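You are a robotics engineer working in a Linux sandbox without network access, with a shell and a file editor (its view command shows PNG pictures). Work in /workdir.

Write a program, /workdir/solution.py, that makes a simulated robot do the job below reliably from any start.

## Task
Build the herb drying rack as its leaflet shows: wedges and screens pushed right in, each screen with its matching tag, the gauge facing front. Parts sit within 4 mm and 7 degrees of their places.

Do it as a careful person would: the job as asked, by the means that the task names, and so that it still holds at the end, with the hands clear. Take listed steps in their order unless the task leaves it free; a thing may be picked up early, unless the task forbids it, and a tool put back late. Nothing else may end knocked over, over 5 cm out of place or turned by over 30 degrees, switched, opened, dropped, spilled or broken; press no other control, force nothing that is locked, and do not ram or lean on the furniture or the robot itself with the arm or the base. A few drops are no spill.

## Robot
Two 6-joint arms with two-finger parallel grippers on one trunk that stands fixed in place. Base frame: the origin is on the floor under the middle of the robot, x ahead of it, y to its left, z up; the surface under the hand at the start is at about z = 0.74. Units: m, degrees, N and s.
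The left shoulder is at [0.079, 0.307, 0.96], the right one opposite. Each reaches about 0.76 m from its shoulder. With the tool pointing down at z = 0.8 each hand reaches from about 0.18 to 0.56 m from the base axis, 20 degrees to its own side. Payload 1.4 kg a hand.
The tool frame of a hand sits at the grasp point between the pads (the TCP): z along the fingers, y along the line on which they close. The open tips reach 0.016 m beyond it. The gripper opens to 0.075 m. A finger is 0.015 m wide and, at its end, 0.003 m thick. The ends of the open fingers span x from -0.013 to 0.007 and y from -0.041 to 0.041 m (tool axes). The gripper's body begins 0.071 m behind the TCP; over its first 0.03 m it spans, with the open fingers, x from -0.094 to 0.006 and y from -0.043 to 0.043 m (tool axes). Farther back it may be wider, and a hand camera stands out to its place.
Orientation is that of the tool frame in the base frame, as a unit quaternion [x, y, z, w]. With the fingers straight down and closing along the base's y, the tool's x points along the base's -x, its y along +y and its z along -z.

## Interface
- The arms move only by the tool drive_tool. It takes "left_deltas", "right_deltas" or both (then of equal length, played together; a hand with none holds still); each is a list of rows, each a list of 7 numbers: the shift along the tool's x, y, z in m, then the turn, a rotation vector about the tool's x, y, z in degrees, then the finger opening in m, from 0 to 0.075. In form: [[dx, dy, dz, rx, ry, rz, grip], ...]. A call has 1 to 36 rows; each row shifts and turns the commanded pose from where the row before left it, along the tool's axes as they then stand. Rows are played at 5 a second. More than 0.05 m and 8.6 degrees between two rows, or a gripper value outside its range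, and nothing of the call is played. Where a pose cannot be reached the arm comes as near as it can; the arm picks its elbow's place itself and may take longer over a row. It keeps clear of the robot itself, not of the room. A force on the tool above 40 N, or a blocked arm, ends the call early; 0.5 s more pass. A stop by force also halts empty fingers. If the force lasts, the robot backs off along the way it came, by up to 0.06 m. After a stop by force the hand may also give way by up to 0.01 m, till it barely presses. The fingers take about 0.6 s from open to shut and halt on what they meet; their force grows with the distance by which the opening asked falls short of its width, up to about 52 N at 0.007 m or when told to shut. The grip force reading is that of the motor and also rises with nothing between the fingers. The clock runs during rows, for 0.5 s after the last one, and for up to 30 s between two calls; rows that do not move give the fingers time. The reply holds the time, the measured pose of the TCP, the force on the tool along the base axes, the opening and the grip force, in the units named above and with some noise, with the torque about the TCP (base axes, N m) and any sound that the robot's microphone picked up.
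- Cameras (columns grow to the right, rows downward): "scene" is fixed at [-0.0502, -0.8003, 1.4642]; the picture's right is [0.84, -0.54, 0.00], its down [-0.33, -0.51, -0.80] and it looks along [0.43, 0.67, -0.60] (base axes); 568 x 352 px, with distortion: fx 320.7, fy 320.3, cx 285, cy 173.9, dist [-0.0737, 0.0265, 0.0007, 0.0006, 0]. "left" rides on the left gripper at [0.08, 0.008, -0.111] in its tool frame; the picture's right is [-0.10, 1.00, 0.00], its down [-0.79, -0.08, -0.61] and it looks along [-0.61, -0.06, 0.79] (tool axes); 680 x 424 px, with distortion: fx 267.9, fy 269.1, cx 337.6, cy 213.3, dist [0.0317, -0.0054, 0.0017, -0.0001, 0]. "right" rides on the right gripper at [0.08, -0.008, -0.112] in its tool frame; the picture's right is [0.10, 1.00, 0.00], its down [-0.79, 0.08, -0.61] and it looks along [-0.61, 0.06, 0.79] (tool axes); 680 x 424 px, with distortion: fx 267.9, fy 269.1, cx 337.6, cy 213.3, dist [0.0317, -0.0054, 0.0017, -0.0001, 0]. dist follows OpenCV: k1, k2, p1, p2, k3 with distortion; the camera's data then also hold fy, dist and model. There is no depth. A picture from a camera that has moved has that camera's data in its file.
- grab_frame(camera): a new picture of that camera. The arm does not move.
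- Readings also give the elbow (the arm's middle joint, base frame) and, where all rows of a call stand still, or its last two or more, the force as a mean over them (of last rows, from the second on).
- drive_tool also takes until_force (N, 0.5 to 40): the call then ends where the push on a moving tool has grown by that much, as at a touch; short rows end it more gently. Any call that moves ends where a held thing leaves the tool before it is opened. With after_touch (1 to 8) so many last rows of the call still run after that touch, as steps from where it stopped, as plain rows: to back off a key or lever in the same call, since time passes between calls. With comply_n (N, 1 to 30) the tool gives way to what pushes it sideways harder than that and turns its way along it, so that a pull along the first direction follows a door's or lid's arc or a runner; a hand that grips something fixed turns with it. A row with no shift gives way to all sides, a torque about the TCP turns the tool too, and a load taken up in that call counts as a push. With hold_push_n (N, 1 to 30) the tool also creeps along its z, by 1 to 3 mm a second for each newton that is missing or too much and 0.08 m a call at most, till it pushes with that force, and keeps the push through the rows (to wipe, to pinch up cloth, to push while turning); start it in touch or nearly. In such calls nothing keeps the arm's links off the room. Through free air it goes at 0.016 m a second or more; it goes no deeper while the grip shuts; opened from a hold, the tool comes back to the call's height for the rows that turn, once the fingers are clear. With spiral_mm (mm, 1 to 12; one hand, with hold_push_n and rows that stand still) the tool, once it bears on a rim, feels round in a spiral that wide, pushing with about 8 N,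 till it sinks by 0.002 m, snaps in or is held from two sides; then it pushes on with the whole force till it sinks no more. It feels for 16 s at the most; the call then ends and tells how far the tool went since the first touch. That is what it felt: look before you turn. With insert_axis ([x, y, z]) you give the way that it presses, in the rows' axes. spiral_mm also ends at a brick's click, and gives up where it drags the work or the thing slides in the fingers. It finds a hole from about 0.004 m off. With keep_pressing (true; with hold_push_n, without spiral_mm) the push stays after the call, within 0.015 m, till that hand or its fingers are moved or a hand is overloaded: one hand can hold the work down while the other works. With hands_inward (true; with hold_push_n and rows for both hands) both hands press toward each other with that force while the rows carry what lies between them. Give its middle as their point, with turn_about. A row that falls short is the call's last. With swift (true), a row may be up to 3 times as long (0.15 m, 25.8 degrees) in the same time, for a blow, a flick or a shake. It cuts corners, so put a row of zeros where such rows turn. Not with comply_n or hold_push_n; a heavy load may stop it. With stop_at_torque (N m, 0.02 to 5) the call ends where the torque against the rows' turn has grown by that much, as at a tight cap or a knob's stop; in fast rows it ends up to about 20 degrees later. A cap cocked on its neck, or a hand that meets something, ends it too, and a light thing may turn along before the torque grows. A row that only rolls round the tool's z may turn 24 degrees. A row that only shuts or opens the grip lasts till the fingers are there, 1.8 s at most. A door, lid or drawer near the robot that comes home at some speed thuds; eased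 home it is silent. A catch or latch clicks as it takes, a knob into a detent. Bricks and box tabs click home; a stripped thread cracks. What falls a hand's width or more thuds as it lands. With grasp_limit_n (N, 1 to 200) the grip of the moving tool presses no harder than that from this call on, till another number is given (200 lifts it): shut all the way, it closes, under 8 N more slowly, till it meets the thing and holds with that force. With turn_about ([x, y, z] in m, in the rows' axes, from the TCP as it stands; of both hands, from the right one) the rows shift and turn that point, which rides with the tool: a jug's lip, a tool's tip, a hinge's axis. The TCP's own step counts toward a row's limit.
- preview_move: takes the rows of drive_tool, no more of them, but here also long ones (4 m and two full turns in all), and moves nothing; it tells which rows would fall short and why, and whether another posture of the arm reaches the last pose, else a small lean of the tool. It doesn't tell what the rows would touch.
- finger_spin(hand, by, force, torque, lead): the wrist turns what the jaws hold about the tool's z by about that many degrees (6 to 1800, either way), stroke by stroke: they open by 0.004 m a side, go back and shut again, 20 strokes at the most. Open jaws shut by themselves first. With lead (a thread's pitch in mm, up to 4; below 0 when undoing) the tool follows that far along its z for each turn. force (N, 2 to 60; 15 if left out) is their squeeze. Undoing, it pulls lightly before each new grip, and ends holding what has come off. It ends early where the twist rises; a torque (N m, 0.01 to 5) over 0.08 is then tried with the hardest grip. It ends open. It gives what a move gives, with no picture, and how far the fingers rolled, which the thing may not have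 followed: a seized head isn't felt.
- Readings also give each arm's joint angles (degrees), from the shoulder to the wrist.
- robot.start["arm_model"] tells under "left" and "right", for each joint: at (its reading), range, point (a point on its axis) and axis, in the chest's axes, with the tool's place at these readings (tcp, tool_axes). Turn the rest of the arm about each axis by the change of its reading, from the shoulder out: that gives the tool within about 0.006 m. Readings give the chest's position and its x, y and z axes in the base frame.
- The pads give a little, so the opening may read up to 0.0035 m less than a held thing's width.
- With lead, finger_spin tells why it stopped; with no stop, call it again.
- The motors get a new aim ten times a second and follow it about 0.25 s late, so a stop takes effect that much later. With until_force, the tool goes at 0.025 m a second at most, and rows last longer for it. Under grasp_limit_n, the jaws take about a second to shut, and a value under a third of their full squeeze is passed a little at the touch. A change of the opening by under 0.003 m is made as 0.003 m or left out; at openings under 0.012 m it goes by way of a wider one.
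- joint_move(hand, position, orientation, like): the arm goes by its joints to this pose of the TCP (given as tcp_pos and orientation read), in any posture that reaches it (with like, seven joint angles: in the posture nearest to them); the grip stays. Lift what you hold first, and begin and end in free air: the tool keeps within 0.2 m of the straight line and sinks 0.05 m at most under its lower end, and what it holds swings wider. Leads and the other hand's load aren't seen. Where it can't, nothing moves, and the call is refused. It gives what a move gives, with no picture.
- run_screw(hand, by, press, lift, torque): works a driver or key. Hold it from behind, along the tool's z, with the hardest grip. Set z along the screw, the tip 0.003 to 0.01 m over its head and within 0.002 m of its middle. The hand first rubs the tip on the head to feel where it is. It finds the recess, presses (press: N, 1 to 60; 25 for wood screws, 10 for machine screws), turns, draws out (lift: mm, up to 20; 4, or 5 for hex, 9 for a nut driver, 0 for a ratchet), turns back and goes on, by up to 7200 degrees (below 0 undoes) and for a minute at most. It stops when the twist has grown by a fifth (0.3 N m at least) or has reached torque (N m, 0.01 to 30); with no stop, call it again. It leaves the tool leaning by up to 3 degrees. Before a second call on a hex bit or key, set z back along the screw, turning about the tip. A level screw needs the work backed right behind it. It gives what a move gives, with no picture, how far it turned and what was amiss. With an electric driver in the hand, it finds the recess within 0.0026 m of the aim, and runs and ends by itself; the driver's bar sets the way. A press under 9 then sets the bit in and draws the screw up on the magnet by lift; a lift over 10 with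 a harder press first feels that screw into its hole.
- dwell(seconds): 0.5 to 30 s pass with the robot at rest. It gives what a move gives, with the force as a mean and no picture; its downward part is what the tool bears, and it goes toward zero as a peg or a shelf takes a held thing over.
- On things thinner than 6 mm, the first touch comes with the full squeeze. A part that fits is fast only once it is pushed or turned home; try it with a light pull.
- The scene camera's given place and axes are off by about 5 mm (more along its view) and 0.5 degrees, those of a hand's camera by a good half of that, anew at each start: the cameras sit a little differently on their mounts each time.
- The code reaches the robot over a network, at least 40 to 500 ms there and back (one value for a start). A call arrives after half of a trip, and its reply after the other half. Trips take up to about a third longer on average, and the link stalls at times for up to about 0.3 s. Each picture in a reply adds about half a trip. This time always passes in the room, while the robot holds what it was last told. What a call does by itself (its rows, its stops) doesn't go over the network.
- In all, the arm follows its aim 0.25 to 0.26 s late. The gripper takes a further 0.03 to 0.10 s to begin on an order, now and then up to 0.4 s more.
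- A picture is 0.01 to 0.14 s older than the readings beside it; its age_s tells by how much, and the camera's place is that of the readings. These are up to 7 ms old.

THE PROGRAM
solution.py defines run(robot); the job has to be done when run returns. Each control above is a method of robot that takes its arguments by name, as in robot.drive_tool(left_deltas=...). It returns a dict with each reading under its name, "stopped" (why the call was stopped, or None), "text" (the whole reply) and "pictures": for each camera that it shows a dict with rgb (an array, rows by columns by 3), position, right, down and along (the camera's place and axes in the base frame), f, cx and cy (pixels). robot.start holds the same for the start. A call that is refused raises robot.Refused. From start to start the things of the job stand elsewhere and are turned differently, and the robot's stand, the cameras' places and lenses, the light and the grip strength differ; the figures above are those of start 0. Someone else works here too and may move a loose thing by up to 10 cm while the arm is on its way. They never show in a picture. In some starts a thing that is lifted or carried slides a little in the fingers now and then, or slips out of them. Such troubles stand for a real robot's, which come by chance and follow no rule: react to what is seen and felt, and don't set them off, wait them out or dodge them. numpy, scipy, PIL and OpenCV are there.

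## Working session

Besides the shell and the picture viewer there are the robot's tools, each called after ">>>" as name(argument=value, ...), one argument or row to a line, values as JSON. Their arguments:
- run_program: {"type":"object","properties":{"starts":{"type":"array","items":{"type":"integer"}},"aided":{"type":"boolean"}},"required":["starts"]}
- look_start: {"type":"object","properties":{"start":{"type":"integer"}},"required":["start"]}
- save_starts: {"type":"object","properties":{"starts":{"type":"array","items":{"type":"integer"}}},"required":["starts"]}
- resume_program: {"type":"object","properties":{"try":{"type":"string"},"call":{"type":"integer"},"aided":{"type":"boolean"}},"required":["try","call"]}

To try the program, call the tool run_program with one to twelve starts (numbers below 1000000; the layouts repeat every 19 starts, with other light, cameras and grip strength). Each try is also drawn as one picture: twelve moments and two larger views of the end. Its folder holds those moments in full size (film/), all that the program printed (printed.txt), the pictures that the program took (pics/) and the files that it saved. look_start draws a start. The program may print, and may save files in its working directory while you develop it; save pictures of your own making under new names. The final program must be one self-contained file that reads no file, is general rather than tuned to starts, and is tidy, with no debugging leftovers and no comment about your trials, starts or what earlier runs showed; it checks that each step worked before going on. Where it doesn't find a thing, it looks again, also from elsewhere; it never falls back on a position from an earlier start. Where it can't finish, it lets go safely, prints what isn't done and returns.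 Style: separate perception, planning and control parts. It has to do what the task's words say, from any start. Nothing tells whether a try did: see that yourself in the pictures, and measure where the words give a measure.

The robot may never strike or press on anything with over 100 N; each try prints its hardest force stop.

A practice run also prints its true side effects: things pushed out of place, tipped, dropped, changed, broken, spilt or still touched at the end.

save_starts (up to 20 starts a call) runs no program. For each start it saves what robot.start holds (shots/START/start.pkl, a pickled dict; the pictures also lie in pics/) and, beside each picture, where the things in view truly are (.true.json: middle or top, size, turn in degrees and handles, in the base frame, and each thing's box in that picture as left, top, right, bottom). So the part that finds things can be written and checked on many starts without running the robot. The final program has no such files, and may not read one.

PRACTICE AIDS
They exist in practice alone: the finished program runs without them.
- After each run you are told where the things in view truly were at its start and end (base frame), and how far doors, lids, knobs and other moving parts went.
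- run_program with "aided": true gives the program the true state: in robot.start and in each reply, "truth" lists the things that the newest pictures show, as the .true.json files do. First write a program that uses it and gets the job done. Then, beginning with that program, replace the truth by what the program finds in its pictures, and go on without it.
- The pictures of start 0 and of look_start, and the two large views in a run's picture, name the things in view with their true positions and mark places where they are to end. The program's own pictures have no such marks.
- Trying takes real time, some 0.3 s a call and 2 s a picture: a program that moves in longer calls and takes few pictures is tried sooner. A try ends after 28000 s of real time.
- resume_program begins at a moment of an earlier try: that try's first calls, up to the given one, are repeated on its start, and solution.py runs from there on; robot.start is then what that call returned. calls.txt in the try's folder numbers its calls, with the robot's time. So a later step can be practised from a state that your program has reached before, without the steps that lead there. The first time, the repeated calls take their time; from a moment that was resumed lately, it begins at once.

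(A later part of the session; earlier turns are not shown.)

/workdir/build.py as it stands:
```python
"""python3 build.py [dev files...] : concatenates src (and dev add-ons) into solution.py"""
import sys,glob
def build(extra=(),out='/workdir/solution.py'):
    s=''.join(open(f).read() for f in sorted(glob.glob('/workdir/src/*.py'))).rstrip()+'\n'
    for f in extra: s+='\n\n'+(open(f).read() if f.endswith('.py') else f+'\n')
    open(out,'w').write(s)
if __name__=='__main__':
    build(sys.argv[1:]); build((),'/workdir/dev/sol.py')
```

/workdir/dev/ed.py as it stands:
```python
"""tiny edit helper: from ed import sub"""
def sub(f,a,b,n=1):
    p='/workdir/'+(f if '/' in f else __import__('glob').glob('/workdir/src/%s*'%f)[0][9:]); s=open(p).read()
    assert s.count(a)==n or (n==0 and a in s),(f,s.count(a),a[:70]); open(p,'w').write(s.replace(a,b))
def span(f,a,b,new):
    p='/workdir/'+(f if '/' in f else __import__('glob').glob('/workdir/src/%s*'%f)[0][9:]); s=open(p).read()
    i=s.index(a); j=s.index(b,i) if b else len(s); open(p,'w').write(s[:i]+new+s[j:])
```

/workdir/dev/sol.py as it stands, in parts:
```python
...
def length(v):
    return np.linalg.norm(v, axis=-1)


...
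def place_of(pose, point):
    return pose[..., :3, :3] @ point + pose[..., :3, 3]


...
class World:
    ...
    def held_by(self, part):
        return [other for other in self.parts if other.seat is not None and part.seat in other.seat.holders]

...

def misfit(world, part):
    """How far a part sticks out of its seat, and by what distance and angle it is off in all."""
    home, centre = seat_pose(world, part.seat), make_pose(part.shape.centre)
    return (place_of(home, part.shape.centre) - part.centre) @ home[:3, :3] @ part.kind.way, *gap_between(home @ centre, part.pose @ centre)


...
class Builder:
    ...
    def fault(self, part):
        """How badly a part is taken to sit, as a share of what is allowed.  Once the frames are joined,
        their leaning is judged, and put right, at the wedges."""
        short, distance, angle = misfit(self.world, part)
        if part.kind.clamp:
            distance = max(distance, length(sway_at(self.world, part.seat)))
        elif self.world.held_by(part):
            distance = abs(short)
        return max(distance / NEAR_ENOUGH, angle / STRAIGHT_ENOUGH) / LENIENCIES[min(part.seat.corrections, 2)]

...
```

```bash
cd /workdir/dev; cat > e131.py <<'E'
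from ed import *
sub('52','def misfit(world, part):','''def stray(world, part):
    """How far a part is beside its place on the base."""
    return length((part.centre - place_of(world.base.pose @ part.seat.nominal, part.shape.centre))[:2])


def misfit(world, part):''')
sub('78','''        elif self.world.held_by(part):
            distance = abs(short)''','''        elif part.kind.slides:
            distance = max(1.4 * abs(short), *(0.8 * stray(self.world, each) for each in [part, *self.world.held_by(part)]))
        elif self.world.held_by(part):
            distance = abs(short)''')
sub('78','''their leaning is judged, and put right, at the wedges."""''','''their leaning is judged, and put right, at the wedges.  A screen answers for where it holds its tag."""''')
E
PYTHONPATH=. python3 e131.py; cd ..; cat src/50_space.py; grep -a "out of reach" runs/042_start18/calls.txt runs/042_start18/log.txt runs/042_start14/log.txt | cut -c1-600 | head
```

```text
# ==================================================================================================
# Planning: clearances and paths
# ==================================================================================================

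AMPLE = 40 * MM             # clearances are not told apart beyond this
TRAVEL_CLEARANCE = 15 * MM
TRAVEL_HEIGHT = 45 * MM
TRAVEL_ROOM = 2 * DEG
SELF_CLEARANCE = 15 * MM
STEEPEST_TRAY = 20 * DEG
BATCH = 100                 # postures that are worked on at once

# The surroundings, with a margin for how they vary: in the board's frame the table, the wall on the
# left and the other things on the right, then the leaning leaflet; in the robot's frame its stand.
TABLE = np.array([block((-260, 900), 3000, (-200, -BOARD_THICKNESS))[0], block(3000, (570, 900), 3000)[0],
                  block((-200, 300), (-900, -590), (-50, 22))[0]])
LEAFLET = shift_mm(200, -45, -BOARD_THICKNESS) @ turn(Y, 33 * DEG), np.array([block((0, 200), (-850, 300), (0, 340))[0]])
UNEXPLORED = np.array([block((-230, 260), 1100, (-50, 60))[0]])
STAND = np.array([block((-100, 159), 860, (775, 853))[0], block((-200, 40), 140, (0, 2000))[0]])
STAND_MARGIN = 20 * MM      # which the robot keeps by itself with all but its cameras

FINGER_SLACK = np.clip(-FINGER_POINTS[:, 2] * 0.03, 0, None)
MOVING_SPHERES = SPHERE_LINKS >= 2
ROOT_SPHERES = np.flatnonzero(SPHERE_LINKS <= 1)
HAND_SPHERES = np.flatnonzero(SPHERE_LINKS == 6)
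HAND_OUTLINE = np.vstack([box_corners(HAND_BODY), both_fingers(finger_corners(FINGER_SECTIONS), 10 * MM)])


def batches(rows):
    return np.array_split(rows, 1 + len(rows) // BATCH)


def hand_spheres(opening):
    """Centres and radii, in the tool's axes, that cover a hand."""
    spheres = ARM_SPHERES[6]
    return (np.vstack([both_fingers(FINGER_POINTS, opening), spheres[:, :3]]),
            np.concatenate([FINGER_SLACK, FINGER_SLACK, spheres[:, 3]]))


def coarse_spheres(arm, joints, opening, load=None):
    """A few spheres that cover an arm, its fingers and what they hold, for each row of joints."""
    links = arm.links_at(joints)
    fingers = both_fingers(np.array([[0, 2, 6], [-8, 5, -14], [-5, 10, -40], [-35, 10, -40], [-70, 12, -58]]) * MM, opening)
    radii = np.tile(np.array([13, 20, 22, 24, 28]) * MM, 2)
    if load is not None:
        fingers = np.vstack([fingers, transform(load.value, load.shape.probes[::4])])
        radii = np.pad(radii, (0, len(fingers) - len(radii)), constant_values=3 * MM)
    centres = np.concatenate([sphere_centres(links), transform(links[..., 6, :, :], fingers)], -2)
    return centres, np.broadcast_to(np.concatenate([SPHERE_RADII, radii]), centres.shape[:-1])


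class Solids:
    """Boxes at their poses, and the clearance of groups of spheres from them."""

    def __init__(self, placed):
        self.items = []
        for pose, boxes in placed:
            corners = transform(pose, box_corners(boxes))
            self.items.append((invert(pose), boxes, corners.min(0), corners.max(0)))

    def clearance(self, centres, radii, limit=AMPLE):
        """centres is groups x spheres x 3; the result has one number, up to a limit, for each group."""
        if len(centres) > BATCH:
            return np.concatenate([self.clearance(batch, radii, limit) for batch in batches(centres)])
        result = np.full(len(centres), limit)
        lows, highs = centres - radii[:, None], centres + radii[:, None]
        group_lows, group_highs = lows.min(1), highs.max(1)
        for back, boxes, low, high in self.items:
            groups = np.flatnonzero(((group_lows < high + result[:, None]) & (group_highs > low - result[:, None])).all(1))
            reach = result[groups, None]
            near = lows[groups, :, 2] < high[2] + reach
            for axis in (0, 1):
                near &= (lows[groups, :, axis] < high[axis] + reach) & (highs[groups, :, axis] > low[axis] - reach)
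            rows, spheres = np.nonzero(near)
            distances = box_distance(transform(back, centres[groups[rows], spheres]), boxes).min(1) - radii[spheres]
            np.minimum.at(result, groups[rows], distances)
        return result


def sphere_gaps(centres, radii, others, other_radii):
    """The least gap between each group of spheres and other spheres, which may be fixed."""
    squares = ((centres ** 2).sum(-1)[..., None] + (others ** 2).sum(-1)[..., None, :]
               - 2 * centres @ np.swapaxes(others, -1, -2))
    return (np.sqrt(np.maximum(squares, 0)) - radii[..., None] - other_radii).min((-1, -2))


class Space:
    """The room that an arm has.  `moved` maps bodies to other poses than their own, or to None to
    leave them out; `other_joints` are postures of the other arm to keep clear of, if not its own."""

    def __init__(self, world, arm, moved=None, other_joints=None):
        self.arm, self.load = arm, world.load_of(arm)
        other = world.other_arm(arm)
        other_load = None if other_joints is None else world.load_of(other)
        poses = {body: body.pose for body in world.bodies if body.known and body not in (self.load, other_load)}
        poses.update(moved or {})
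        placed = [(pose, body.shape.boxes) for body, pose in poses.items() if pose is not None]
        placed += [(np.eye(4), UNEXPLORED)] * world.searching
        self.solids, self.stand = Solids([(np.eye(4), TABLE), *placed, LEAFLET]), Solids([(world.robot.pose, STAND)])
        other_joints = other.joints[None] if other_joints is None else np.reshape(other_joints, (-1, 6))
        centres, radii = coarse_spheres(other, other_joints, other.opening, other_load)
        self.others = centres.reshape(-1, 3), radii.ravel()

    def apart(self, joints):
        """The least clearance from the other arm in any of some postures."""
        return sphere_gaps(*coarse_spheres(self.arm, joints, FULL_OPENING, self.load), *self.others).min() - SELF_CLEARANCE

    def clearance(self, joints, opening, load=None, limit=AMPLE):
        """For each row of joints, the least gap of the arm, and of a load given as points in the
        tool's axes, to anything else."""
        if len(joints) > BATCH:
            return np.concatenate([self.clearance(batch, opening, load, limit) for batch in batches(joints)])
        links = self.arm.links_at(joints)
        points, radii = hand_spheres(opening)
        on_camera = np.flatnonzero(points[:, 0] > 50 * MM)
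        if load is not None:
            points, radii = np.vstack([points, load]), np.pad(radii, (0, len(load)))
        arm_centres = sphere_centres(links)
        between = MOVING_SPHERES & (SPHERE_LINKS < 6)
        centres = np.concatenate([transform(links[:, 6], points), arm_centres[:, between]], 1)
        radii = np.concatenate([radii, SPHERE_RADII[between]])
        margins = STAND_MARGIN * ~np.isin(np.arange(len(radii)), on_camera)
        gaps = [self.solids.clearance(centres, radii, limit), self.stand.clearance(centres, radii + margins, limit)]
        bulk = np.flatnonzero((radii > 5 * MM) | (np.arange(len(radii)) % 9 == 0))
        gaps.append(sphere_gaps(arm_centres[:, HAND_SPHERES], SPHERE_RADII[HAND_SPHERES],
                                arm_centres[:, ROOT_SPHERES], SPHERE_RADII[ROOT_SPHERES]))
        if len(self.others[0]):
            gaps.append(sphere_gaps(centres[:, bulk], radii[bulk], *self.others) - SELF_CLEARANCE)
            gaps.append(sphere_gaps(arm_centres, SPHERE_RADII, *self.others) - SELF_CLEARANCE)
        return np.min(gaps, 0)


def cheapest_route(weights, most_legs=5):
    """The nodes on the cheapest way from node 0 to node 1."""
    costs, sources = weights[0], []
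    for _ in range(most_legs - 1):
        totals = costs[:, None] + weights
        sources.append(totals.argmin(0))
        costs = totals.min(0)
    route = [1]
    for previous in reversed(sources):
        route.insert(0, previous[route[0]])
    return [node for node, _ in itertools.groupby([0, *route])] if np.isfinite(costs[1]) else None


def free_route(nodes, blockage, most_checks):
    """A short way along straight legs from node 0 to node 1, or None.  blockage(i, j) gives a point
    at which a leg is blocked, if any; legs that pass near such points are tried last."""
    lengths = length(nodes[:, None] - nodes)
    weights, checked = (lengths ** 1.15 + 0.02) * (1 - np.eye(len(nodes))), np.zeros(lengths.shape, bool)
    for _ in range(most_checks):
        route = cheapest_route(weights)
        leg = route and next((leg for leg in zip(route, route[1:]) if not checked[leg]), None)
        if leg is None:
            return route
        checked[leg], point = True, blockage(*leg)
        if point is not None:
            away = length(nodes - point)
            weights += ~checked * 0.1 * np.exp((lengths ** 2 - (away[:, None] + away) ** 2) / 0.1 ** 2)
            weights[leg] = np.inf
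    return None


JOINT_LEVERS = np.array([0.5, 0.5, 0.45, 0.28, 0.2, 0.12])


def joint_line(start, end, spacing):
    count = 1 + int(length((end - start) * JOINT_LEVERS) / spacing)
    return np.linspace(start, end, count + 1)


def plan_path(world, arm, goal, opening, space=None):
    """Closely spaced joint rows from where an arm is to a goal, with the clearance at each, or None."""
    space, start, part, rng = space or Space(world, arm), arm.joints, world.load_of(arm), world.rng
    load = None if part is None else transform(part.value, part.shape.probes)
    ends, outline = np.array([start, goal]), HAND_OUTLINE if part is None else np.vstack([HAND_OUTLINE, load])
    end_gaps, end_rooms = space.clearance(ends, opening, load), joint_room(ends)

    def allowed(joints):
        away = length((joints[:, None] - ends) * JOINT_LEVERS)
        needed = np.minimum((end_gaps - 0.7 * MM - 0.1 * np.minimum(away, 0.01) + 0.15 * np.maximum(away - 0.02, 0)).min(1),
                            TRAVEL_CLEARANCE)
        good = joint_room(joints) >= min(TRAVEL_ROOM, end_rooms.min() - 0.01 * DEG)
        poses = arm.links_at(np.vstack([joints, ends]))[:, 6]
        heights = transform(poses, outline)[..., 2].min(1)
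        good &= heights[:-2] >= np.minimum((heights[-2:] - 4 * MM + 0.3 * np.maximum(away - 0.03, 0)).min(1), TRAVEL_HEIGHT)
        if part is not None and part.kind.level:
            uprights = (poses @ part.value)[:, 2, 2]
            good &= uprights[:-2] >= min(np.cos(STEEPEST_TRAY), uprights[-2:].min() - 0.02)
        if good.any():
            good[good] = space.clearance(joints[good], opening, load) >= needed[good]
        return good

    def blockage(i, j):
        line = joint_line(nodes[i], nodes[j], 6 * MM)
        for rows in (line[2::6], line):
            blocked = rows[~allowed(rows)]
            if len(blocked):
                return blocked[len(blocked) // 2] * JOINT_LEVERS
        return None

    tools = arm.links_at(ends)[:, 6]
    escapes = np.array([shifted(tool, distance * way) for tool in tools for way in (Z, -X, -tool[:3, 2])
                        for distance in (0.02, 0.045, 0.08)])
    for count in (0, 60, 200, 400):
        fractions = np.clip(rng.uniform(-0.4, 1.4, count), 0, 1)
        scale = rng.choice([0.03, 0.07, 0.14, 0.24], (count, 1))
        vias = shifted(blend(*tools, fractions), scale * (rng.normal(0, 0.6, (count, 3)) + (-0.3, 0, 0.7)))
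        vias[:, :3, :3] = turn(Z, rng.normal(0, 2 * scale[:, 0]))[:, :3, :3] @ vias[:, :3, :3]
        loose = start + fractions[:, None] * (goal - start) + 0.6 * scale * rng.normal(size=(count, 6)) / JOINT_LEVERS
        vias = np.vstack([arm.joints_for(escapes), arm.joints_for(vias), loose[::2]])
        nodes = np.vstack([ends, vias[allowed(vias)]])
        path = free_route(nodes * JOINT_LEVERS, blockage, 12 + count // 2)
        if path is not None:
            rows = np.vstack([start, *(joint_line(nodes[i], nodes[j], 3 * MM)[1:] for i, j in zip(path, path[1:]))])
            return rows, space.clearance(rows, opening, load)
    return None


def parking_postures(world, arm, postures):
    """Raised postures of an arm, those first that best keep out of the way of the other arm's postures."""
    rng, count = world.rng, 200
    side = np.sign(ARM_ROOTS[arm.side][1, 3])
    places = rng.uniform((0.18, 0.1, 0.98), (0.36, 0.6, 1.15), (count, 3)) * (1, side, 1)
    tools = aimed_tool(places, side * rng.uniform(-20, 50, count) * DEG, rng.uniform(5, 60, count) * DEG)
    joints = arm.joints_for(world.robot.pose @ tools)
    good = joint_room(joints) > 2 * TRAVEL_ROOM
    good &= Space(world, arm, other_joints=postures).clearance(joints, arm.opening) > 0.7 * AMPLE
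    others = world.other_arm(arm).links_at(postures)[:, 6, :3, 3]
    apart = length(transform(world.robot.pose, places[good])[:, None] - others).min(1)
    return joints[good][np.argsort(0.2 * length((joints[good] - arm.joints) * JOINT_LEVERS) - np.minimum(apart, 0.45))]


runs/042_start18/log.txt:  159 c359   TEXT right hand out of reach, approached as far as the arm can: row 1 (row 1: the arm would meet the robot's body; short by 0.008 m and 0.0 degrees)
runs/042_start18/log.txt:  159 c360   !! Setback the right arm was stopped: out of reach
runs/042_start18/log.txt:  280 c539   TEXT left hand out of reach, approached as far as the arm can: row 5 (row 5: the arm would meet the robot's body; short by 0.004 m and 0.0 degrees)
runs/042_start18/log.txt:  280 c540   !! Setback the left arm was stopped: out of reach
runs/042_start18/log.txt:  289 c553   TEXT left hand out of reach, approached as far as the arm can: row 5 (row 5: the arm would meet the robot's body; short by 0.004 m and 0.0 degrees)
runs/042_start18/log.txt:  289 c554   !! Setback the left arm was stopped: out of reach
runs/042_start14/log.txt:   74 c146    TEXT left hand out of reach, approached as far as the arm can: row 1 (row 1: joint 4 at its end (1 is at the shoulder); short by 0.005 m and 1.0 degrees)
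runs/042_start14/log.txt:   74 c147    !! Setback the left arm was stopped: out of reach
```

```bash
cd /workdir; ./lg 042_start18 352 366; echo ...; ./lg 042_start18 532 560; ./lg 042_start14 130 160
```

```text
c354 pic 73 right OK 0.90 nets 1.04/0.5/1293
c354 plan nettle screen r14 c0.71 (-134.3 -187.2 19.6|-51.8 -25.0 -0.2) > (-3.0 0.2 67.6|0 -25.1 0) short 0
c354 take nettle screen
c357 pic 74 right OK 0.83 nets 0.90/0.5/1303
c359 TEXT right hand out of reach, approached as far as the arm can: row 1 (row 1: the arm would meet the robot's body; short by 0.008 m and 0 degrees)
c359 settle FAILED err [0. 0. 0.] f [-0.9, -0.5, 0.9] 
c360 !! Setback the right arm was stopped: out of reach
c360 recover 
c365 sits_right side frame
...
c532 pic 114 right OK 0.89 calt 0.70/0.8/303
c532 SEATED calendula tag off (0.4 0.3 0.9|0 -0.9 0.8) nominal (-0.1 -1.1 1.2|-0.3 -0.8 0.7)
c532 ==== STEP lavender screen
c532 plan lavender screen l14 c1.05 (-133.0 204.8 22.0|0.1 -20.0 0) > (-21.2 0.2 146.3|0 -20.0 -0.1) short 25
c532 take lavender screen
c537 pic 115 left OK 0.92 lavs 1.01/0.6/1375
c538 settle err [-0.4 -0.9 1. ] f [0.4, 0.2, 0] 
c539 TEXT left hand out of reach, approached as far as the arm can: row 5 (row 5: the arm would meet the robot's body; short by 0.004 m and 0 degrees)
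c539 settle FAILED err [0. 0. 0.] f [-0.4, 0, 0.7] 
c540 !! Setback the left arm was stopped: out of reach
c540 recover 
c545 sits_right side frame
c547 pic 116 right OK 0.76 sidf 0.81/0.8/2100
c547 SEATED right frame off (0.5 -0.2 -0.2|0 0.3 0.1) nominal (0.5 -0.2 -0.2|0 0.3 0.1)
c547 sits_right side frame
c549 pic 117 right OK 0.87 sidf 0.88/0.6/1486
c549 SEATED left frame off (-0.7 0.1 -0.2|0 -0.4 0.1) nominal (-0.7 0.1 -0.2|0 -0.4 0.1)
c549 plan lavender screen l14 c1.54 (-133.1 204.5 22.2|0.2 -19.9 0.1) > (-20.9 0.4 146.2|-0.1 -19.9 0) short 25
c549 take lavender screen
c551 pic 118 left OK 0.89 racb 0.45/-0.5/396 lavs 1.01/0.6/1407
c552 settle err [-0. 1.2 -0.2] f [-0.2, 0.5, 0.8] 
c553 TEXT left hand out of reach, approached as far as the arm can: row 5 (row 5: the arm would meet the robot's body; short by 0.004 m and 0 degrees)
c553 settle FAILED err [0. 0. 0.] f [-0.1, -0.5, 0.6] 
c554 !! Setback the left arm was stopped: out of reach
c554 recover 
c559 sits_right side frame
c132 settle err [-0.3 -0.3 0.5] f [0.1, -0.4, 0.9] 
c133 width 47.4 force 58
c135 settle err [-0.7 0. -1.5] f [-3.7, 5.4, -0.1] 
c136 pic 38 left OK 1.11 topb 0.83/0/496
c136 in hand moved [0.2 -0.2 1. -0.6 3.5 0.1]
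c136 ERR top b [-1.9 1.9 -6.2] tilt 4/0
c136 insert top bar
c138 travel err [3. 0. 1.8] f [-2.6, -0.9, -2.1] 
c138 observe 
c139 pic 39 left OK 0.78 topb 0.80/0.5/492
c139 ERR top b [1.1 1.5 -5.9] tilt 1/4
c141 pic 40 right OK 0.25 topb -0.31/0.6/1052
c141 ERR top b [1.1 1.6 -6. ] tilt 1/4
c143 pic 41 right OK 1.02 topb 1.03/-0.2/1028
c143 in hand moved [-1.3 -0. -0. 0.3 -3.1 0.2]
c143 seek 
c146 TEXT left hand out of reach, approached as far as the arm can: row 1 (row 1: joint 4 at its end (1 is at the shoulder); short by 0.005 m and 1.0 degrees)
c146 settle FAILED err [0. 0. 0.] f [1.9, -0.3, -1.5] rem 36.5/35 side [6.7 -1. 0. 6.4 -1. -0.1]
c147 !! Setback the left arm was stopped: out of reach
c147 recover 
c150 sits_right side frame
c152 pic 42 right OK 0.81 sidf 0.82/0.9/2304 topb 1.29/0.5/103
c152 SEATED right frame off (0.3 -0.1 0.3|0 0 0.1) nominal (0.3 -0.1 0.3|0 0 0.1)
c152 sits_right side frame
c154 pic 43 right OK 0.91 sidf 0.86/0.7/2584 topb 1.50/0/284
c154 SEATED left frame off (-0.8 0.4 0.1|-0.5 0 0) nominal (-0.8 0.4 0.1|-0.5 0 0)
c154 plan top bar l48 c0.50 (82.1 94.1 257.9|-92.9 -49.7 2.4) > (75.9 94.4 221.9|-91.3 -49.7 0.2) short 0
c154 insert top bar
c157 travel err [12.8 -0.3 -0.7] f [-0.4, -0.2, -1.3] rem 41.6/35 side [13.9 -1. 0. 13.9 -1. -0.7]
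c157 DRIFT left [12.8 -0.3 -0.7] aim [-4.7 44.8 -51.5 88. -49.2 80.2] is [-4.6 44.5 -50.4 83.8 -49.2 80.2] (518.1 164.5 1021.1|90.2 49.8 178.1)
c157 observe 
c158 pic 44 left OK 0.81 topb 0.86/0.3/495
c160 pic 45 right OK 0.81 topb 1.20/0.8/1006
c160 seek 
```

```bash
cd /workdir; ./lb 042_start14 120 200; ./lb 042_start18 360 380;  ./lb 042_start18 555 600; grep -n "JOINT_RANGES\|def joint_room" -A2 src/30_arm.py | head -30; cat dev/g1.py | head -40
```

```text
c120 SEATED left frame off (0.1 0.1 0.3|-0.1 -0.0 0.0)
c120 ==== STEP top bar
c120 plan top bar l48 c1.22 (-55 -332 19|-83 -49 -0) > (75 93 222|-90 -49 0)
c136 ERR top b [-1.9 1.9 -6.2] tilt 4/0
c139 ERR top b [ 1.1 1.5 -5.9] tilt 1/4
c141 ERR top b [ 1.1 1.6 -6. ] tilt 1/4
c146 TEXT left hand out of reach, approached as far as the arm can: row 1 (row 1: joint 4 at its end (1 is at the shoulder); short by 0.005 m and 1.0 
c146 settle FAILED err [0. 0. 0.] rem 36.5/35 side [ 6.7 -1. 0. 6.4 -1. -0.1]
c147 !!  left arm was stopped: out of reach
c152 SEATED right frame off (0.3 -0.1 0.3|-0.0 -0.0 0.1)
c154 SEATED left frame off (-0.8 0.4 0.1|-0.5 0.0 0.0)
c154 plan top bar l48 c0.50 (82 94 257|-92 -49 2) > (75 94 221|-91 -49 0)
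c157 DRIFT left [12.8 -0.3 -0.7] aim [ -4.7 44.8 -51.5 88. -49.2 80.2] is [ -4.6 44.5 -50.4 83.8 -49.2 80.2] (518.1 164.5 1021.1|90.2 49.8 178.1)
c175 stir err [-7.5 0.1 3.6] rem 36.1/35 side [-8.7 0.2 -0. -8. 0.2 -0.2]
c176 stir err [-7.6 2.5 -3.4] rem 28.7/35 side [-8.4 2.2 -1.6 -8.5 2.2 -0. ]
c180 stir err [-5.1 0.9 1.9] rem 2.1/35 side [-5.7 0.8 -0.2 -5.6 0.8 -0. ]
c182 stir err [-3.4 1.7 0.3] rem 0.4/35 side [-3.3 1.8 -0.3 -3.5 1.8 -0. ]
c189 SEATED top bar off (-0.6 0.4 -0.2|0.1 0.2 -0.1)
c189 ==== STEP right wedge
c189 plan wedge r14 c2.09 (15 -426 23|28 -14 -0) > (-56 -70 22|-66 -15 0)
c189 plan wedge r13 c0.76 (63 -308 24|5 -50 0) > (67 -42 244|0 -50 -0) short 19
c360 !!  right arm was stopped: out of reach
c367 SEATED right frame off (-0.1 -0.0 0.1|0.0 0.2 0.2)
c369 SEATED left frame off (0.8 0.2 0.4|0.1 -0.2 -0.2)
c369 plan nettle screen l14 c0.68 (-134 -187 19|-51 -24 -0) > (-3 -0 67|0 -25 0)
c370 path left 4s NONE
c561 SEATED right frame off (0.5 -0.0 0.1|-0.1 0.0 -0.0)
c563 SEATED left frame off (-0.8 -0.1 -0.2|-0.1 -0.3 -0.1)
c563 plan lavender screen l14 c1.95 (-134 204 21|0 0 0) > (-127 -38 21|56 -0 0)
c585 plan lavender screen r14 c0.55 (-126 -38 21|56 -30 0) > (2 -0 145|0 -30 -0)
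46:def joint_room(joints):
47-    """How far the joints are from their stops and the elbow from being stretched."""
48-    stops = np.minimum(joints - JOINT_LIMITS[:, 0], JOINT_LIMITS[:, 1] - joints).min(-1)
from lay import *
def show(tr):
    out=[]
    while tr:
        out.append('%s%d %s>%s%s'%(tr.arm.side[0],tr.grip.width/MM,ps(tr.source.pose@tr.grip.tool@turn(Y,np.pi)).split('|')[1][:-1],ps(tr.target.pose@tr.grip.tool@turn(Y,np.pi)).split('|')[1][:-1],' short' if tr.target.short else ''))
        if not tr.target.seat: out.append('AIR' if tr.target.in_air else 'down z%.0f'%tr.target.pose[2,2])
        tr=tr.onward
    return ' | '.join(out)
if __name__=='__main__':
  for i in map(int,sys.argv[2:]):
    w=layout(i,int(sys.argv[1])); import os; b=float(os.environ.get('B4',0))
    for a in w.arms: a.value=a.value.copy(); a.value[9]=b*DEG; a.value[0]+=4.2*b*MM; a.value[2]-=0.77*b*MM
    for seat in w.seats:
        t0=time.time()
        cands=[p for p in w.parts if p.kind is seat.kind and p.seat is None]
        plans=[(plan_transfer(w,p,seat),p) for p in cands]; plans=[x for x in plans if x[0]]
        tr,p=min(plans,key=lambda x:x[0].cost) if plans else (None,cands[0])
        p.value=seat_pose(w,seat); p.seat=seat; seat.part=p
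        if len(sys.argv)==3 or tr is None or tr.cost>float(os.environ.get('COST',1.7)): print('%2d %-14s %.0fs'%(i,seat.name[:14],time.time()-t0),'NONE' if tr is None else 'c%.1f '%tr.cost+show(tr),flush=True)
```

```bash
cd /workdir; sed -n 1,60p src/30_arm.py; grep -n "travel" -B2 -A10 dev/traces.py | head -60; head -c 1500 runs/042_start14/calls.txt
```

```text
# ==================================================================================================
# Arms.  Joint angles are counted from the pose with the upper arm upright and the hand ahead, and
# poses are given from the point where the first joint's axis meets the height of the shoulder.
# ==================================================================================================

SIDES = ("left", "right")
ARM_ROOTS = {"left": shift_mm(60, 300, 960), "right": shift_mm(60, -300, 960)}
LINKS = np.array([[0, 0, 0], [20, 0, 0], [0, 0, 264], [245, 0, 60], [74, 0, 0], [0, 0, 0]]) * MM
JOINT_AXES = np.array([Z, Y, Y, Y, Z, X])
JOINT_LIMITS = np.array([[-148, 148], [-88, 118], [-88, 85], [-88, 88], [-88, 88], [-118, 118]]) * DEG
WRIST_TO_TOOL = shift_mm(166.3, 0, -44.1) @ turn(Y, np.pi / 2)
FULL_OPENING = 75 * MM


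def link_poses(joints):
    """The poses of the six links and of the tool."""
    pose, poses = np.eye(4), []
    for i in range(6):
        pose = pose @ make_pose(LINKS[i]) @ turn(JOINT_AXES[i], joints[..., i])
        poses.append(pose)
    return np.stack([*poses, pose @ WRIST_TO_TOOL], -3)


def tool_pose(joints):
    return link_poses(joints)[..., 6, :, :]


def solve_joints(tool):
    """The joint angles for a tool pose; the elbow is straight where the pose is out of reach."""
    wrist = tool @ invert(WRIST_TO_TOOL)
    place = wrist[..., :3, 3]
    heading = np.arctan2(place[..., 1], place[..., 0])
    m = turn(Z, -heading) @ wrist
    swing = np.arcsin(np.clip(m[..., 1, 0], -1, 1))
    dip = np.arctan2(-m[..., 2, 0], m[..., 0, 0])
    roll = np.arctan2(-m[..., 1, 2], m[..., 1, 1])
    out = length(place[..., :2]) - LINKS[1, 0] - LINKS[4, 0] * np.cos(dip)
    up = place[..., 2] + LINKS[4, 0] * np.sin(dip)
    upper, fore = length(LINKS[2]), length(LINKS[3])
    bend = np.arccos(np.clip((out ** 2 + up ** 2 - upper ** 2 - fore ** 2) / (2 * upper * fore), -1, 1))
    shoulder = np.arctan2(out, up) - np.arctan2(fore * np.sin(bend), upper + fore * np.cos(bend))
    elbow = bend - np.arctan2(LINKS[3, 0], LINKS[3, 2])
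    return np.stack([heading, shoulder, elbow, dip - shoulder - elbow, swing, roll], -1)


def joint_room(joints):
    """How far the joints are from their stops and the elbow from being stretched."""
    stops = np.minimum(joints - JOINT_LIMITS[:, 0], JOINT_LIMITS[:, 1] - joints).min(-1)
    return np.minimum(stops, (joints[..., 2] + np.arctan2(LINKS[3, 0], LINKS[3, 2])) / 2 - 4 * DEG)


def joint_twists(poses):
    """The twist of the tool, about the arm's root, for a turn of each joint."""
    axes = (poses[..., :6, :3, :3] @ JOINT_AXES[:, :, None])[..., 0]
    return np.concatenate([np.cross(poses[..., :6, :3, 3], axes), axes], -1)


LINK_MASSES = np.array([0, 1.0, 0.9, 0.45, 0.4, 0.6])
LINK_MIDDLES = np.array([[0, 0, 0], [0, 0, 132], [122, 0, 30], [37, 0, 20], [0, 0, 0], [76, 0, -4]]) * MM

19-        if s or what.startswith('settle') or rig.world.load_of(arm): _log(' ',what,'err',e,'trim',o.trim/DEG,'f',_D.reply.get(arm.side+'_force'),s)
20-    return f
21:_after(Rig,'stir',_state('stir')); _after(Rig,'relax',_state('relax')); _after(Rig,'try_travel',_state('travel'))
22-_settle=Rig.settle; _D.settling=False
23-def _settle2(*a,**k):
24-    _D.settling=True
25-    try: _settle(*a,**k)
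26-    except Setback:
27-        _state('settle FAILED')(None,*a); _overlay(a[0].world,a[0].picture(a[1]),'%03d_stuck'%_D.n); raise
28-    finally: _D.settling=False
29-    _state('settle')(None,*a)
30-Rig.settle=_settle2
31-_after(Rig,'glide',lambda r,*a,**k:_D.settling or _state('glide')(r,*a))
--
41-    o=rig.orders[arm]; e=(tool_pose(arm.joints)-tool_pose(o.aim))[:3,3]/MM
42-    if length(e)>9 and length(e-_D.off.get(arm.side,0))>9: _log('DRIFT',arm.side,e,'aim',o.aim/DEG,'is',arm.joints/DEG,_ps(commanded_pose(arm,o.aim))); _D.off[arm.side]=e; _checkpoint(rig,'drift')
43:_after(Rig,'try_travel',_drift)
1 2.2 s drive_tool
2 5.7 s drive_tool
3 5.9 s grab_frame
4 7.6 s grab_frame
5 11.0 s drive_tool
6 13.4 s drive_tool
7 13.7 s grab_frame
8 14.7 s grab_frame
9 18.4 s drive_tool
10 21.5 s drive_tool
11 21.7 s grab_frame
12 22.9 s grab_frame
13 27.5 s drive_tool
14 27.8 s grab_frame
15 32.5 s drive_tool
16 32.8 s grab_frame
17 38.9 s drive_tool
18 39.1 s grab_frame
19 46.0 s drive_tool
20 46.3 s grab_frame
21 50.4 s drive_tool
22 50.6 s grab_frame
23 56.1 s drive_tool
24 56.3 s grab_frame
25 61.4 s drive_tool
26 61.7 s grab_frame
27 66.9 s drive_tool
28 67.2 s grab_frame
29 72.2 s drive_tool
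30 72.4 s grab_frame
31 80.2 s drive_tool
32 80.4 s grab_frame
33 86.9 s drive_tool
34 87.2 s grab_frame
35 93.4 s drive_tool
36 93.7 s grab_frame
37 101.3 s drive_tool
38 101.6 s grab_frame
39 106.6 s drive_tool
40 106.9 s grab_frame
41 113.7 s drive_tool
42 114.0 s grab_frame
43 118.7 s drive_tool
44 119.0 s grab_frame
45 125.5 s drive_tool
46 125.8 s grab_frame
47 131.2 s drive_tool
48 131.5 s grab_frame
49 137.4 s drive_tool
50 143.2 s drive_tool
51 143.4 s grab_frame
52 145.3 s drive_tool
53 146.3 s drive_tool
54 148.7 s drive_tool
55 149.7 s drive_tool
56 151.7 s drive_tool
57 153.9 s drive_tool
58 154.1 s grab_frame
59 163.4 s drive_tool
60 165.3 s drive_tool
61 165.6 s grab_frame
62 172.1 s drive_tool
63 172.4 s grab_frame
64 174.6 s drive_tool
65 175.6 s drive_tool
66 176.6 s drive_tool
67 177.6 s drive_tool
68 178.5 s drive_tool
69 179.7 s drive_tool
70 180.8 s drive_tool
71 181.8 
```

```bash
cd /workdir; grep -a -h DRIFT runs/03[5-9]*/log.txt runs/04*/log.txt | cut -c1-170 | head -12; export OMP_NUM_THREADS=1 OPENBLAS_NUM_THREADS=1; python3 build.py; cd dev; (B4=4 COST=3.2 timeout 560 python3 g1.py 1 $(seq 0 18) > /tmp/before.txt 2>&1 &) ; sleep 8; PYTHONPATH=. python3 -c "
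from ed import *
sub('30','[-88, 85], [-88, 88], [-88, 88]','[-88, 85], [-88, 85], [-88, 88]')
sub('50','STAND_MARGIN = 20','STAND_MARGIN = 26')"; cd ..; python3 build.py; cd dev; B4=4 COST=3.2 timeout 550 python3 g1.py 1 $(seq 0 18) > /tmp/after.txt 2>&1; cut -c1-30 /tmp/before.txt | tr '\n' ';'; echo; echo; cut -c1-30 /tmp/after.txt | tr '\n' ';'
```

```text
  199 c533    DRIFT right [  8.5   1.8 -10.1] aim [-46.8  11.7 -20.8  78.    9.7 -25.5] is [-45.8  12.8 -19.8  76.8   9.9 -25. ] (310.1 -553.0 1077.0|160.6 23.1 -179.2)
   63 c127   DRIFT right [ 4.3  0.2 10.6] aim [ 22.2  29.  -16.2  39.2  56.1 -46. ] is [ 22.   28.1 -16.4  37.8  56.1 -46. ] (472.7 -1.5 1024.2|-91.9 63.9 178.5)
   34 c58    DRIFT left [ 2.3  3.  11.4] aim [-52.9  66.2 -48.2  -4.2  52.2  -7.8] is [-52.6  65.1 -47.9  -4.7  52.3  -7.6] (571.2 -163.5 962.9|159.5 81.1 159.6)
  332 c633    DRIFT right [ -5.   -1.6 -11. ] aim [ 10.1  33.2  63.1 -83.3  19.4  19.9] is [  9.9  33.1  63.  -79.9  19.6  19.9] (449.6 -159.9 839.6|145.2 63.0 117.8)
   80 c157   DRIFT left [12.8 -0.3 -0.7] aim [ -4.7  44.8 -51.5  88.  -49.2  80.2] is [ -4.6  44.5 -50.4  83.8 -49.2  80.2] (518.1 164.5 1021.1|90.2 49.8 178.1)
Traceback (most recent call la;  File "/workdir/dev/g1.py", l;    w=layout(i,int(sys.argv[1];  File "/workdir/dev/lay.py", ;    for a in w.arms: a.value=a;                              ;NameError: name 'JOINT_ERROR_S;

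Traceback (most recent call la;  File "/workdir/dev/g1.py", l;    w=layout(i,int(sys.argv[1];  File "/workdir/dev/lay.py", ;    for a in w.arms: a.value=a;                              ;NameError: name 'JOINT_ERROR_S;
```

```bash
cd /workdir; cat dev/lay.py; sed -n 20,75p src/40_estimate.py
```

```text
"""true layouts as worlds"""
import json,pickle,time,sys,numpy as np
import sol as S; from sol import *
BO=[(0.452,-0.122,-5),(0.406,-0.108,0),(0.435,-0.058,5),(0.495,-0.036,0),(0.472,0.011,-2),(0.509,-0.094,-2),(0.437,-0.032,0),(0.428,-0.138,-1),(0.481,-0.069,-5),(0.481,-0.048,-6),(0.405,0.048,2),(0.452,-0.074,3),(0.381,-0.126,-5),(0.473,-0.136,-4),(0.445,0.069,1),(0.402,-0.023,0),(0.399,-0.049,6),(0.484,-0.04,-7),(0.414,0,-6)]
def ps(T):
    e=Rotation.from_matrix(T[:3,:3]).as_euler('ZYX',degrees=True); return '(%.0f %.0f %.0f|%.0f %.0f %.0f)'%(*(T[:3,3]/MM),*e)
def layout(i,seed=0):
    rng=np.random.default_rng(seed); w=World(pickle.load(open(f'/workdir/shots/{i}/start.pkl','rb'))); w.rng=rng
    B=make_pose([BO[i][0],BO[i][1],0.752])@turn(Z,BO[i][2]*DEG); w.robot.value=invert(B); w.searching=False
    if seed:
        for a in w.arms: a.value=a.value+JOINT_ERROR_SPREAD*rng.normal(size=24)
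    T={}
    for c in ['scene','left','right']:
        for t in json.load(open(f'/workdir/shots/{i}/pics/000_{c}.true.json'))['things']: T[(t['name'],tuple(t['centre']))]=t
    T=list(T.values()); used={}
    for p in w.parts:
        k=used[p.name]=used.get(p.name,-1)+1; p.known=True
        ts=[t for t in T if p.name in t['name']]
        if 'frame' in p.name or 'tag' in p.name: p.value=HOLDER_POSES[p.name][k]; continue
        if k>=len(ts):
            print('missing',i,p.name); p.value=shift_mm(*{'wedge':(-50,-330,0),'calendula screen':(82,205,0),'lavender screen':(-78,205,0),'chamomile screen':(82,-205,0)}[p.name]); continue
        t=ts[k]; yaw=(t['yaw']+90-BO[i][2])*DEG; R=turn(Z,yaw+(np.pi/2 if p.name in('top bar','wedge') and 0 else 0))
        if p.name=='top bar': R=turn(Z,yaw)
        if p.name=='wedge': R=turn(Z,yaw+np.pi/2)@turn(X,t['tilt']*DEG)
        if p.name=='gauge' and t['tilt']: R=R@turn(X,t['tilt']*DEG)
        c=place_of(invert(B),np.array(t['centre'])); p.value=make_pose(c)@R@make_pose(-p.shape.centre)
        if not(p.name=='gauge' and abs(t['centre'][2]-0.788)<0.001): p.value=Ground(w,p).dropped(p.shape.probes,p.value[None])[0]
    return w

    @property
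    def pose(self):
        return self.local if self.parent is None else self.parent.pose @ self.local

    def stepped(self, value, step):
        return value @ twist_pose(step)

    def own_jacobian(self):
        return adjoint(self.pose)

    def jacobian(self, size):
        """The twist of this frame about the board's origin for a change in each unknown."""
        matrix = np.zeros((6, size)) if self.parent is None else self.parent.jacobian(size)
        if self.slot.stop:
            matrix[:, self.slot] = self.own_jacobian()
        return matrix


class Body(Frame):
    """A frame with a shape.  It takes part in seeing and planning only while it is known."""

    def __init__(self, name, shape, parent=None, value=np.eye(4), known=True):
        super().__init__(parent, value)
        self.name, self.shape, self.known = name, shape, known

    @property
    def centre(self):
        return place_of(self.pose, self.shape.centre)

    @property
    def held(self):
        return isinstance(self.parent, Arm)


class Part(Body):
    """A loose part of the kit.  grip is how it was last taken, seat its place in the rack once it is
    there, and lost_at where it was last if it has gone missing."""

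    def __init__(self, kind):
        super().__init__(kind.name, kind.shape, known=False)
        self.kind, self.grip, self.seat, self.lost_at = kind, None, None, None


class Arm(Frame):
    """An arm.  As a frame it is the true pose of the tool, and its value is the error terms."""

    def __init__(self, side, robot_frame):
        super().__init__(Frame(robot_frame, ARM_ROOTS[side]), ARM_ERROR_USUAL)
        self.side = side
        self.camera = Frame(self, np.eye(4))
        self.joints = solve_joints(HOME_POSE)
        self.heading_drift = 0.0
        self.opening = FULL_OPENING

    def own_errors(self, poses):
```

```bash
cd /workdir; grep -n "ARM_ERROR\|def add_arm" src/30_arm.py src/40_estimate.py | head -20;  grep -n "def add_arm" -A16 src/40_estimate.py
```

```text
src/30_arm.py:73:ARM_ERROR_USUAL = np.concatenate([np.array([1, 0, -1.3]) * MM, np.array([
src/30_arm.py:79:ARM_ERROR_SPREAD = np.concatenate([np.array([40, 40, 40]) * MM, np.array([
src/40_estimate.py:68:        super().__init__(Frame(robot_frame, ARM_ROOTS[side]), ARM_ERROR_USUAL)
src/40_estimate.py:129:    def add_arm(self, arm):
src/40_estimate.py:131:        self.add(arm, ARM_ERROR_SPREAD)
src/40_estimate.py:154:        self.covariance[fading, fading] += np.diag((1 - kept ** 2) * ARM_ERROR_SPREAD[-6:] ** 2)
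129:    def add_arm(self, arm):
130-        """Adds an arm that is still taken to be in its home pose, and its camera."""
131-        self.add(arm, ARM_ERROR_SPREAD)
132-        self.add(arm.camera, CAMERA_ERROR_SPREAD)
133-        rows = self.relative_jacobian(arm, arm.parent, arm.pose)[:3] / HOME_ERROR_SPREAD
134-        self.covariance = self.narrowed(rows.T @ rows)
135-
136-    def loosen(self, frame, spreads, axes):
137-        """Adds uncertainty to a frame, with spreads given in the axes of some pose."""
138-        mapping = adjoint(invert(frame.pose) @ axes) * spreads
139-        self.covariance[frame.slot, frame.slot] += mapping @ mapping.T
140-
141-    def reset(self, frame, parent, value, spreads, axes=None):
142-        """Gives a frame a new parent and pose, unrelated to its old one."""
143-        frame.parent, frame.value = parent, value
144-        self.covariance[frame.slot] = self.covariance[:, frame.slot] = 0
145-        self.loosen(frame, spreads, frame.pose if axes is None else axes)
```

```bash
cd /workdir/dev; python3 - <<'E'
s=open('lay.py').read()
s=s.replace("    if seed:\n        for a in w.arms: a.value=a.value+JOINT_ERROR_SPREAD*rng.normal(size=24)\n","    exec(__import__('os').environ.get('SET',''))\n")
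open('lay.py','w').write(s)
E
export OMP_NUM_THREADS=1 OPENBLAS_NUM_THREADS=1; (SET='S.STAND_MARGIN=20*MM; S.JOINT_LIMITS[3,1]=88*DEG' B4=4 COST=3.2 python3 g1.py 1 $(seq 0 18) > /tmp/before.txt 2>&1 &) ; B4=4 COST=3.2 timeout 560 python3 g1.py 1 $(seq 0 18) > /tmp/after.txt 2>&1; cut -c1-26 /tmp/before.txt | tr '\n' ';'; echo; echo; cut -c1-26 /tmp/after.txt | tr '\n' ';'
```

```text
 1 left wedge     3s NONE; 1 lavender scree 20s c3.5; 2 lavender scree 29s c3.5;

 1 left wedge     3s NONE; 1 lavender scree 20s c3.5; 2 lavender scree 23s c3.5;
```

```bash
cd /workdir; pgrep -af g1.py; cat /tmp/before.txt; ./lb 037_start1 0 9999 | grep -a -A12 "STEP right wedge\|STEP left wedge" | head -60; grep -a "wedge True" runs/037_start1/log.txt runs/038_start4/log.txt | cut -c1-200
```

```text
 1 left wedge     3s NONE
 1 lavender scree 20s c3.5 l6 -90 -45 -0>-90 -45 0 short
 2 lavender scree 29s c3.5 r6 90 -45 0>90 -45 -0 short
c132 ==== STEP right wedge
c132 plan wedge r13 c0.70 (-127 -412 23|-23 -25 -0) > (70 -41 244|0 -24 -0) short 19
c132 plan wedge r13 c1.20 (-183 -356 5|-123 5 0) > (65 -41 238|2 -84 -2) short 19
c151 ERR wedge [-3.9 1. 0.6] tilt 1/1
c169 SEATED right wedge off (-20.4 -0.2 0.1|-0.1 -2.4 0.8)
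c169 plan squeeze wedge r48 c0.99 (71 -64 246|-1 -19 2) > (69 -64 246|-0 -20 -0)
c209 SEATED right wedge off (-1.0 0.5 0.1|-0.4 1.4 2.4)
c209 ==== STEP left wedge
c209 plan wedge r13 c2.86 (-187 -362 4|-123 35 0) > (-57 101 25|27 -55 -0)
c213 ERR wedge [-1.5 2.6 -0.5] tilt 90/90
c227 ERR wedge [-1. 2.4 -4.1] tilt 86/91
c232 ERR wedge [ 5.2 1.6 -0.8] tilt 0/3
c239 ERR wedge [ 3.4 1.1 -0.6] tilt 0/0
c239 plan wedge r14 c0.77 (-51 107 24|116 24 0) > (73 39 245|-90 25 0) short 19
c276 SEATED left wedge off (-20.5 -0.8 1.7|0.2 -1.7 -1.2)
c276 plan squeeze wedge r48 c0.93 (68 55 246|-0 -25 -0) > (69 65 245|-0 -25 -0)
c321 SEATED left wedge off (-1.8 -0.8 0.7|1.1 2.5 -3.3)
c321 ==== STEP nettle screen
c321 plan nettle screen r14 c1.94 (-134 -205 21|-0 0 0) > (-126 -157 21|65 -0 -0)
c342 plan nettle screen r14 c0.56 (-126 -157 21|65 -30 -0) > (3 1 69|-0 -30 -0)
```

```bash
cd /workdir/dev; export OMP_NUM_THREADS=1 OPENBLAS_NUM_THREADS=1; (B4=4 COST=3.2 python3 g1.py 1 $(seq 18 -1 3) > /tmp/after2.txt 2>&1; echo END >> /tmp/after2.txt) & sleep 570; cat /tmp/before.txt; echo; cat /tmp/after2.txt; pgrep -af g1.py | cut -c1-10
```

```text
 1 left wedge     3s NONE
 1 lavender scree 20s c3.5 l6 -90 -45 -0>-90 -45 0 short
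 2 lavender scree 29s c3.5 r6 90 -45 0>90 -45 -0 short
 7 nettle tag     11s c3.8 l4 -90 -5 0>-113 -5 0 | down z1 | r36 -23 -55 0>-0 -55 -0
10 nettle tag     14s c3.9 l4 90 10 0>69 10 -0 | down z1 | l36 -21 -55 0>-0 -55 -0
11 nettle tag     12s c3.8 l4 90 30 0>65 30 -0 | down z1 | r36 -25 -55 -0>-0 -55 -0
11 calendula tag  18s c3.7 l4 -90 30 -0>-151 30 0 | down z1 | l36 -61 -50 0>-0 -50 -0
12 lavender scree 21s c3.5 l6 -90 -45 -0>-90 -45 0 short

18 nettle tag     12s c3.7 l4 -90 -5 0>-95 -5 0 | down z1 | l36 -5 -55 0>-0 -55 -0
17 calendula scre 10s c4.5 l6 -5 -35 0>-38 -35 0 | down z1 | r14 52 -45 0>-0 -45 0
missing 15 wedge
14 nettle tag     14s c3.7 l4 -90 35 0>-113 35 0 | down z1 | r36 -23 -55 0>-0 -55 -0
11926 /nix
11986 /nix
```

```bash
cd /workdir; kill 11926; ./db - "STEPS=2"
```

```text
CK=None;STEPS=14;STEPS=2
```

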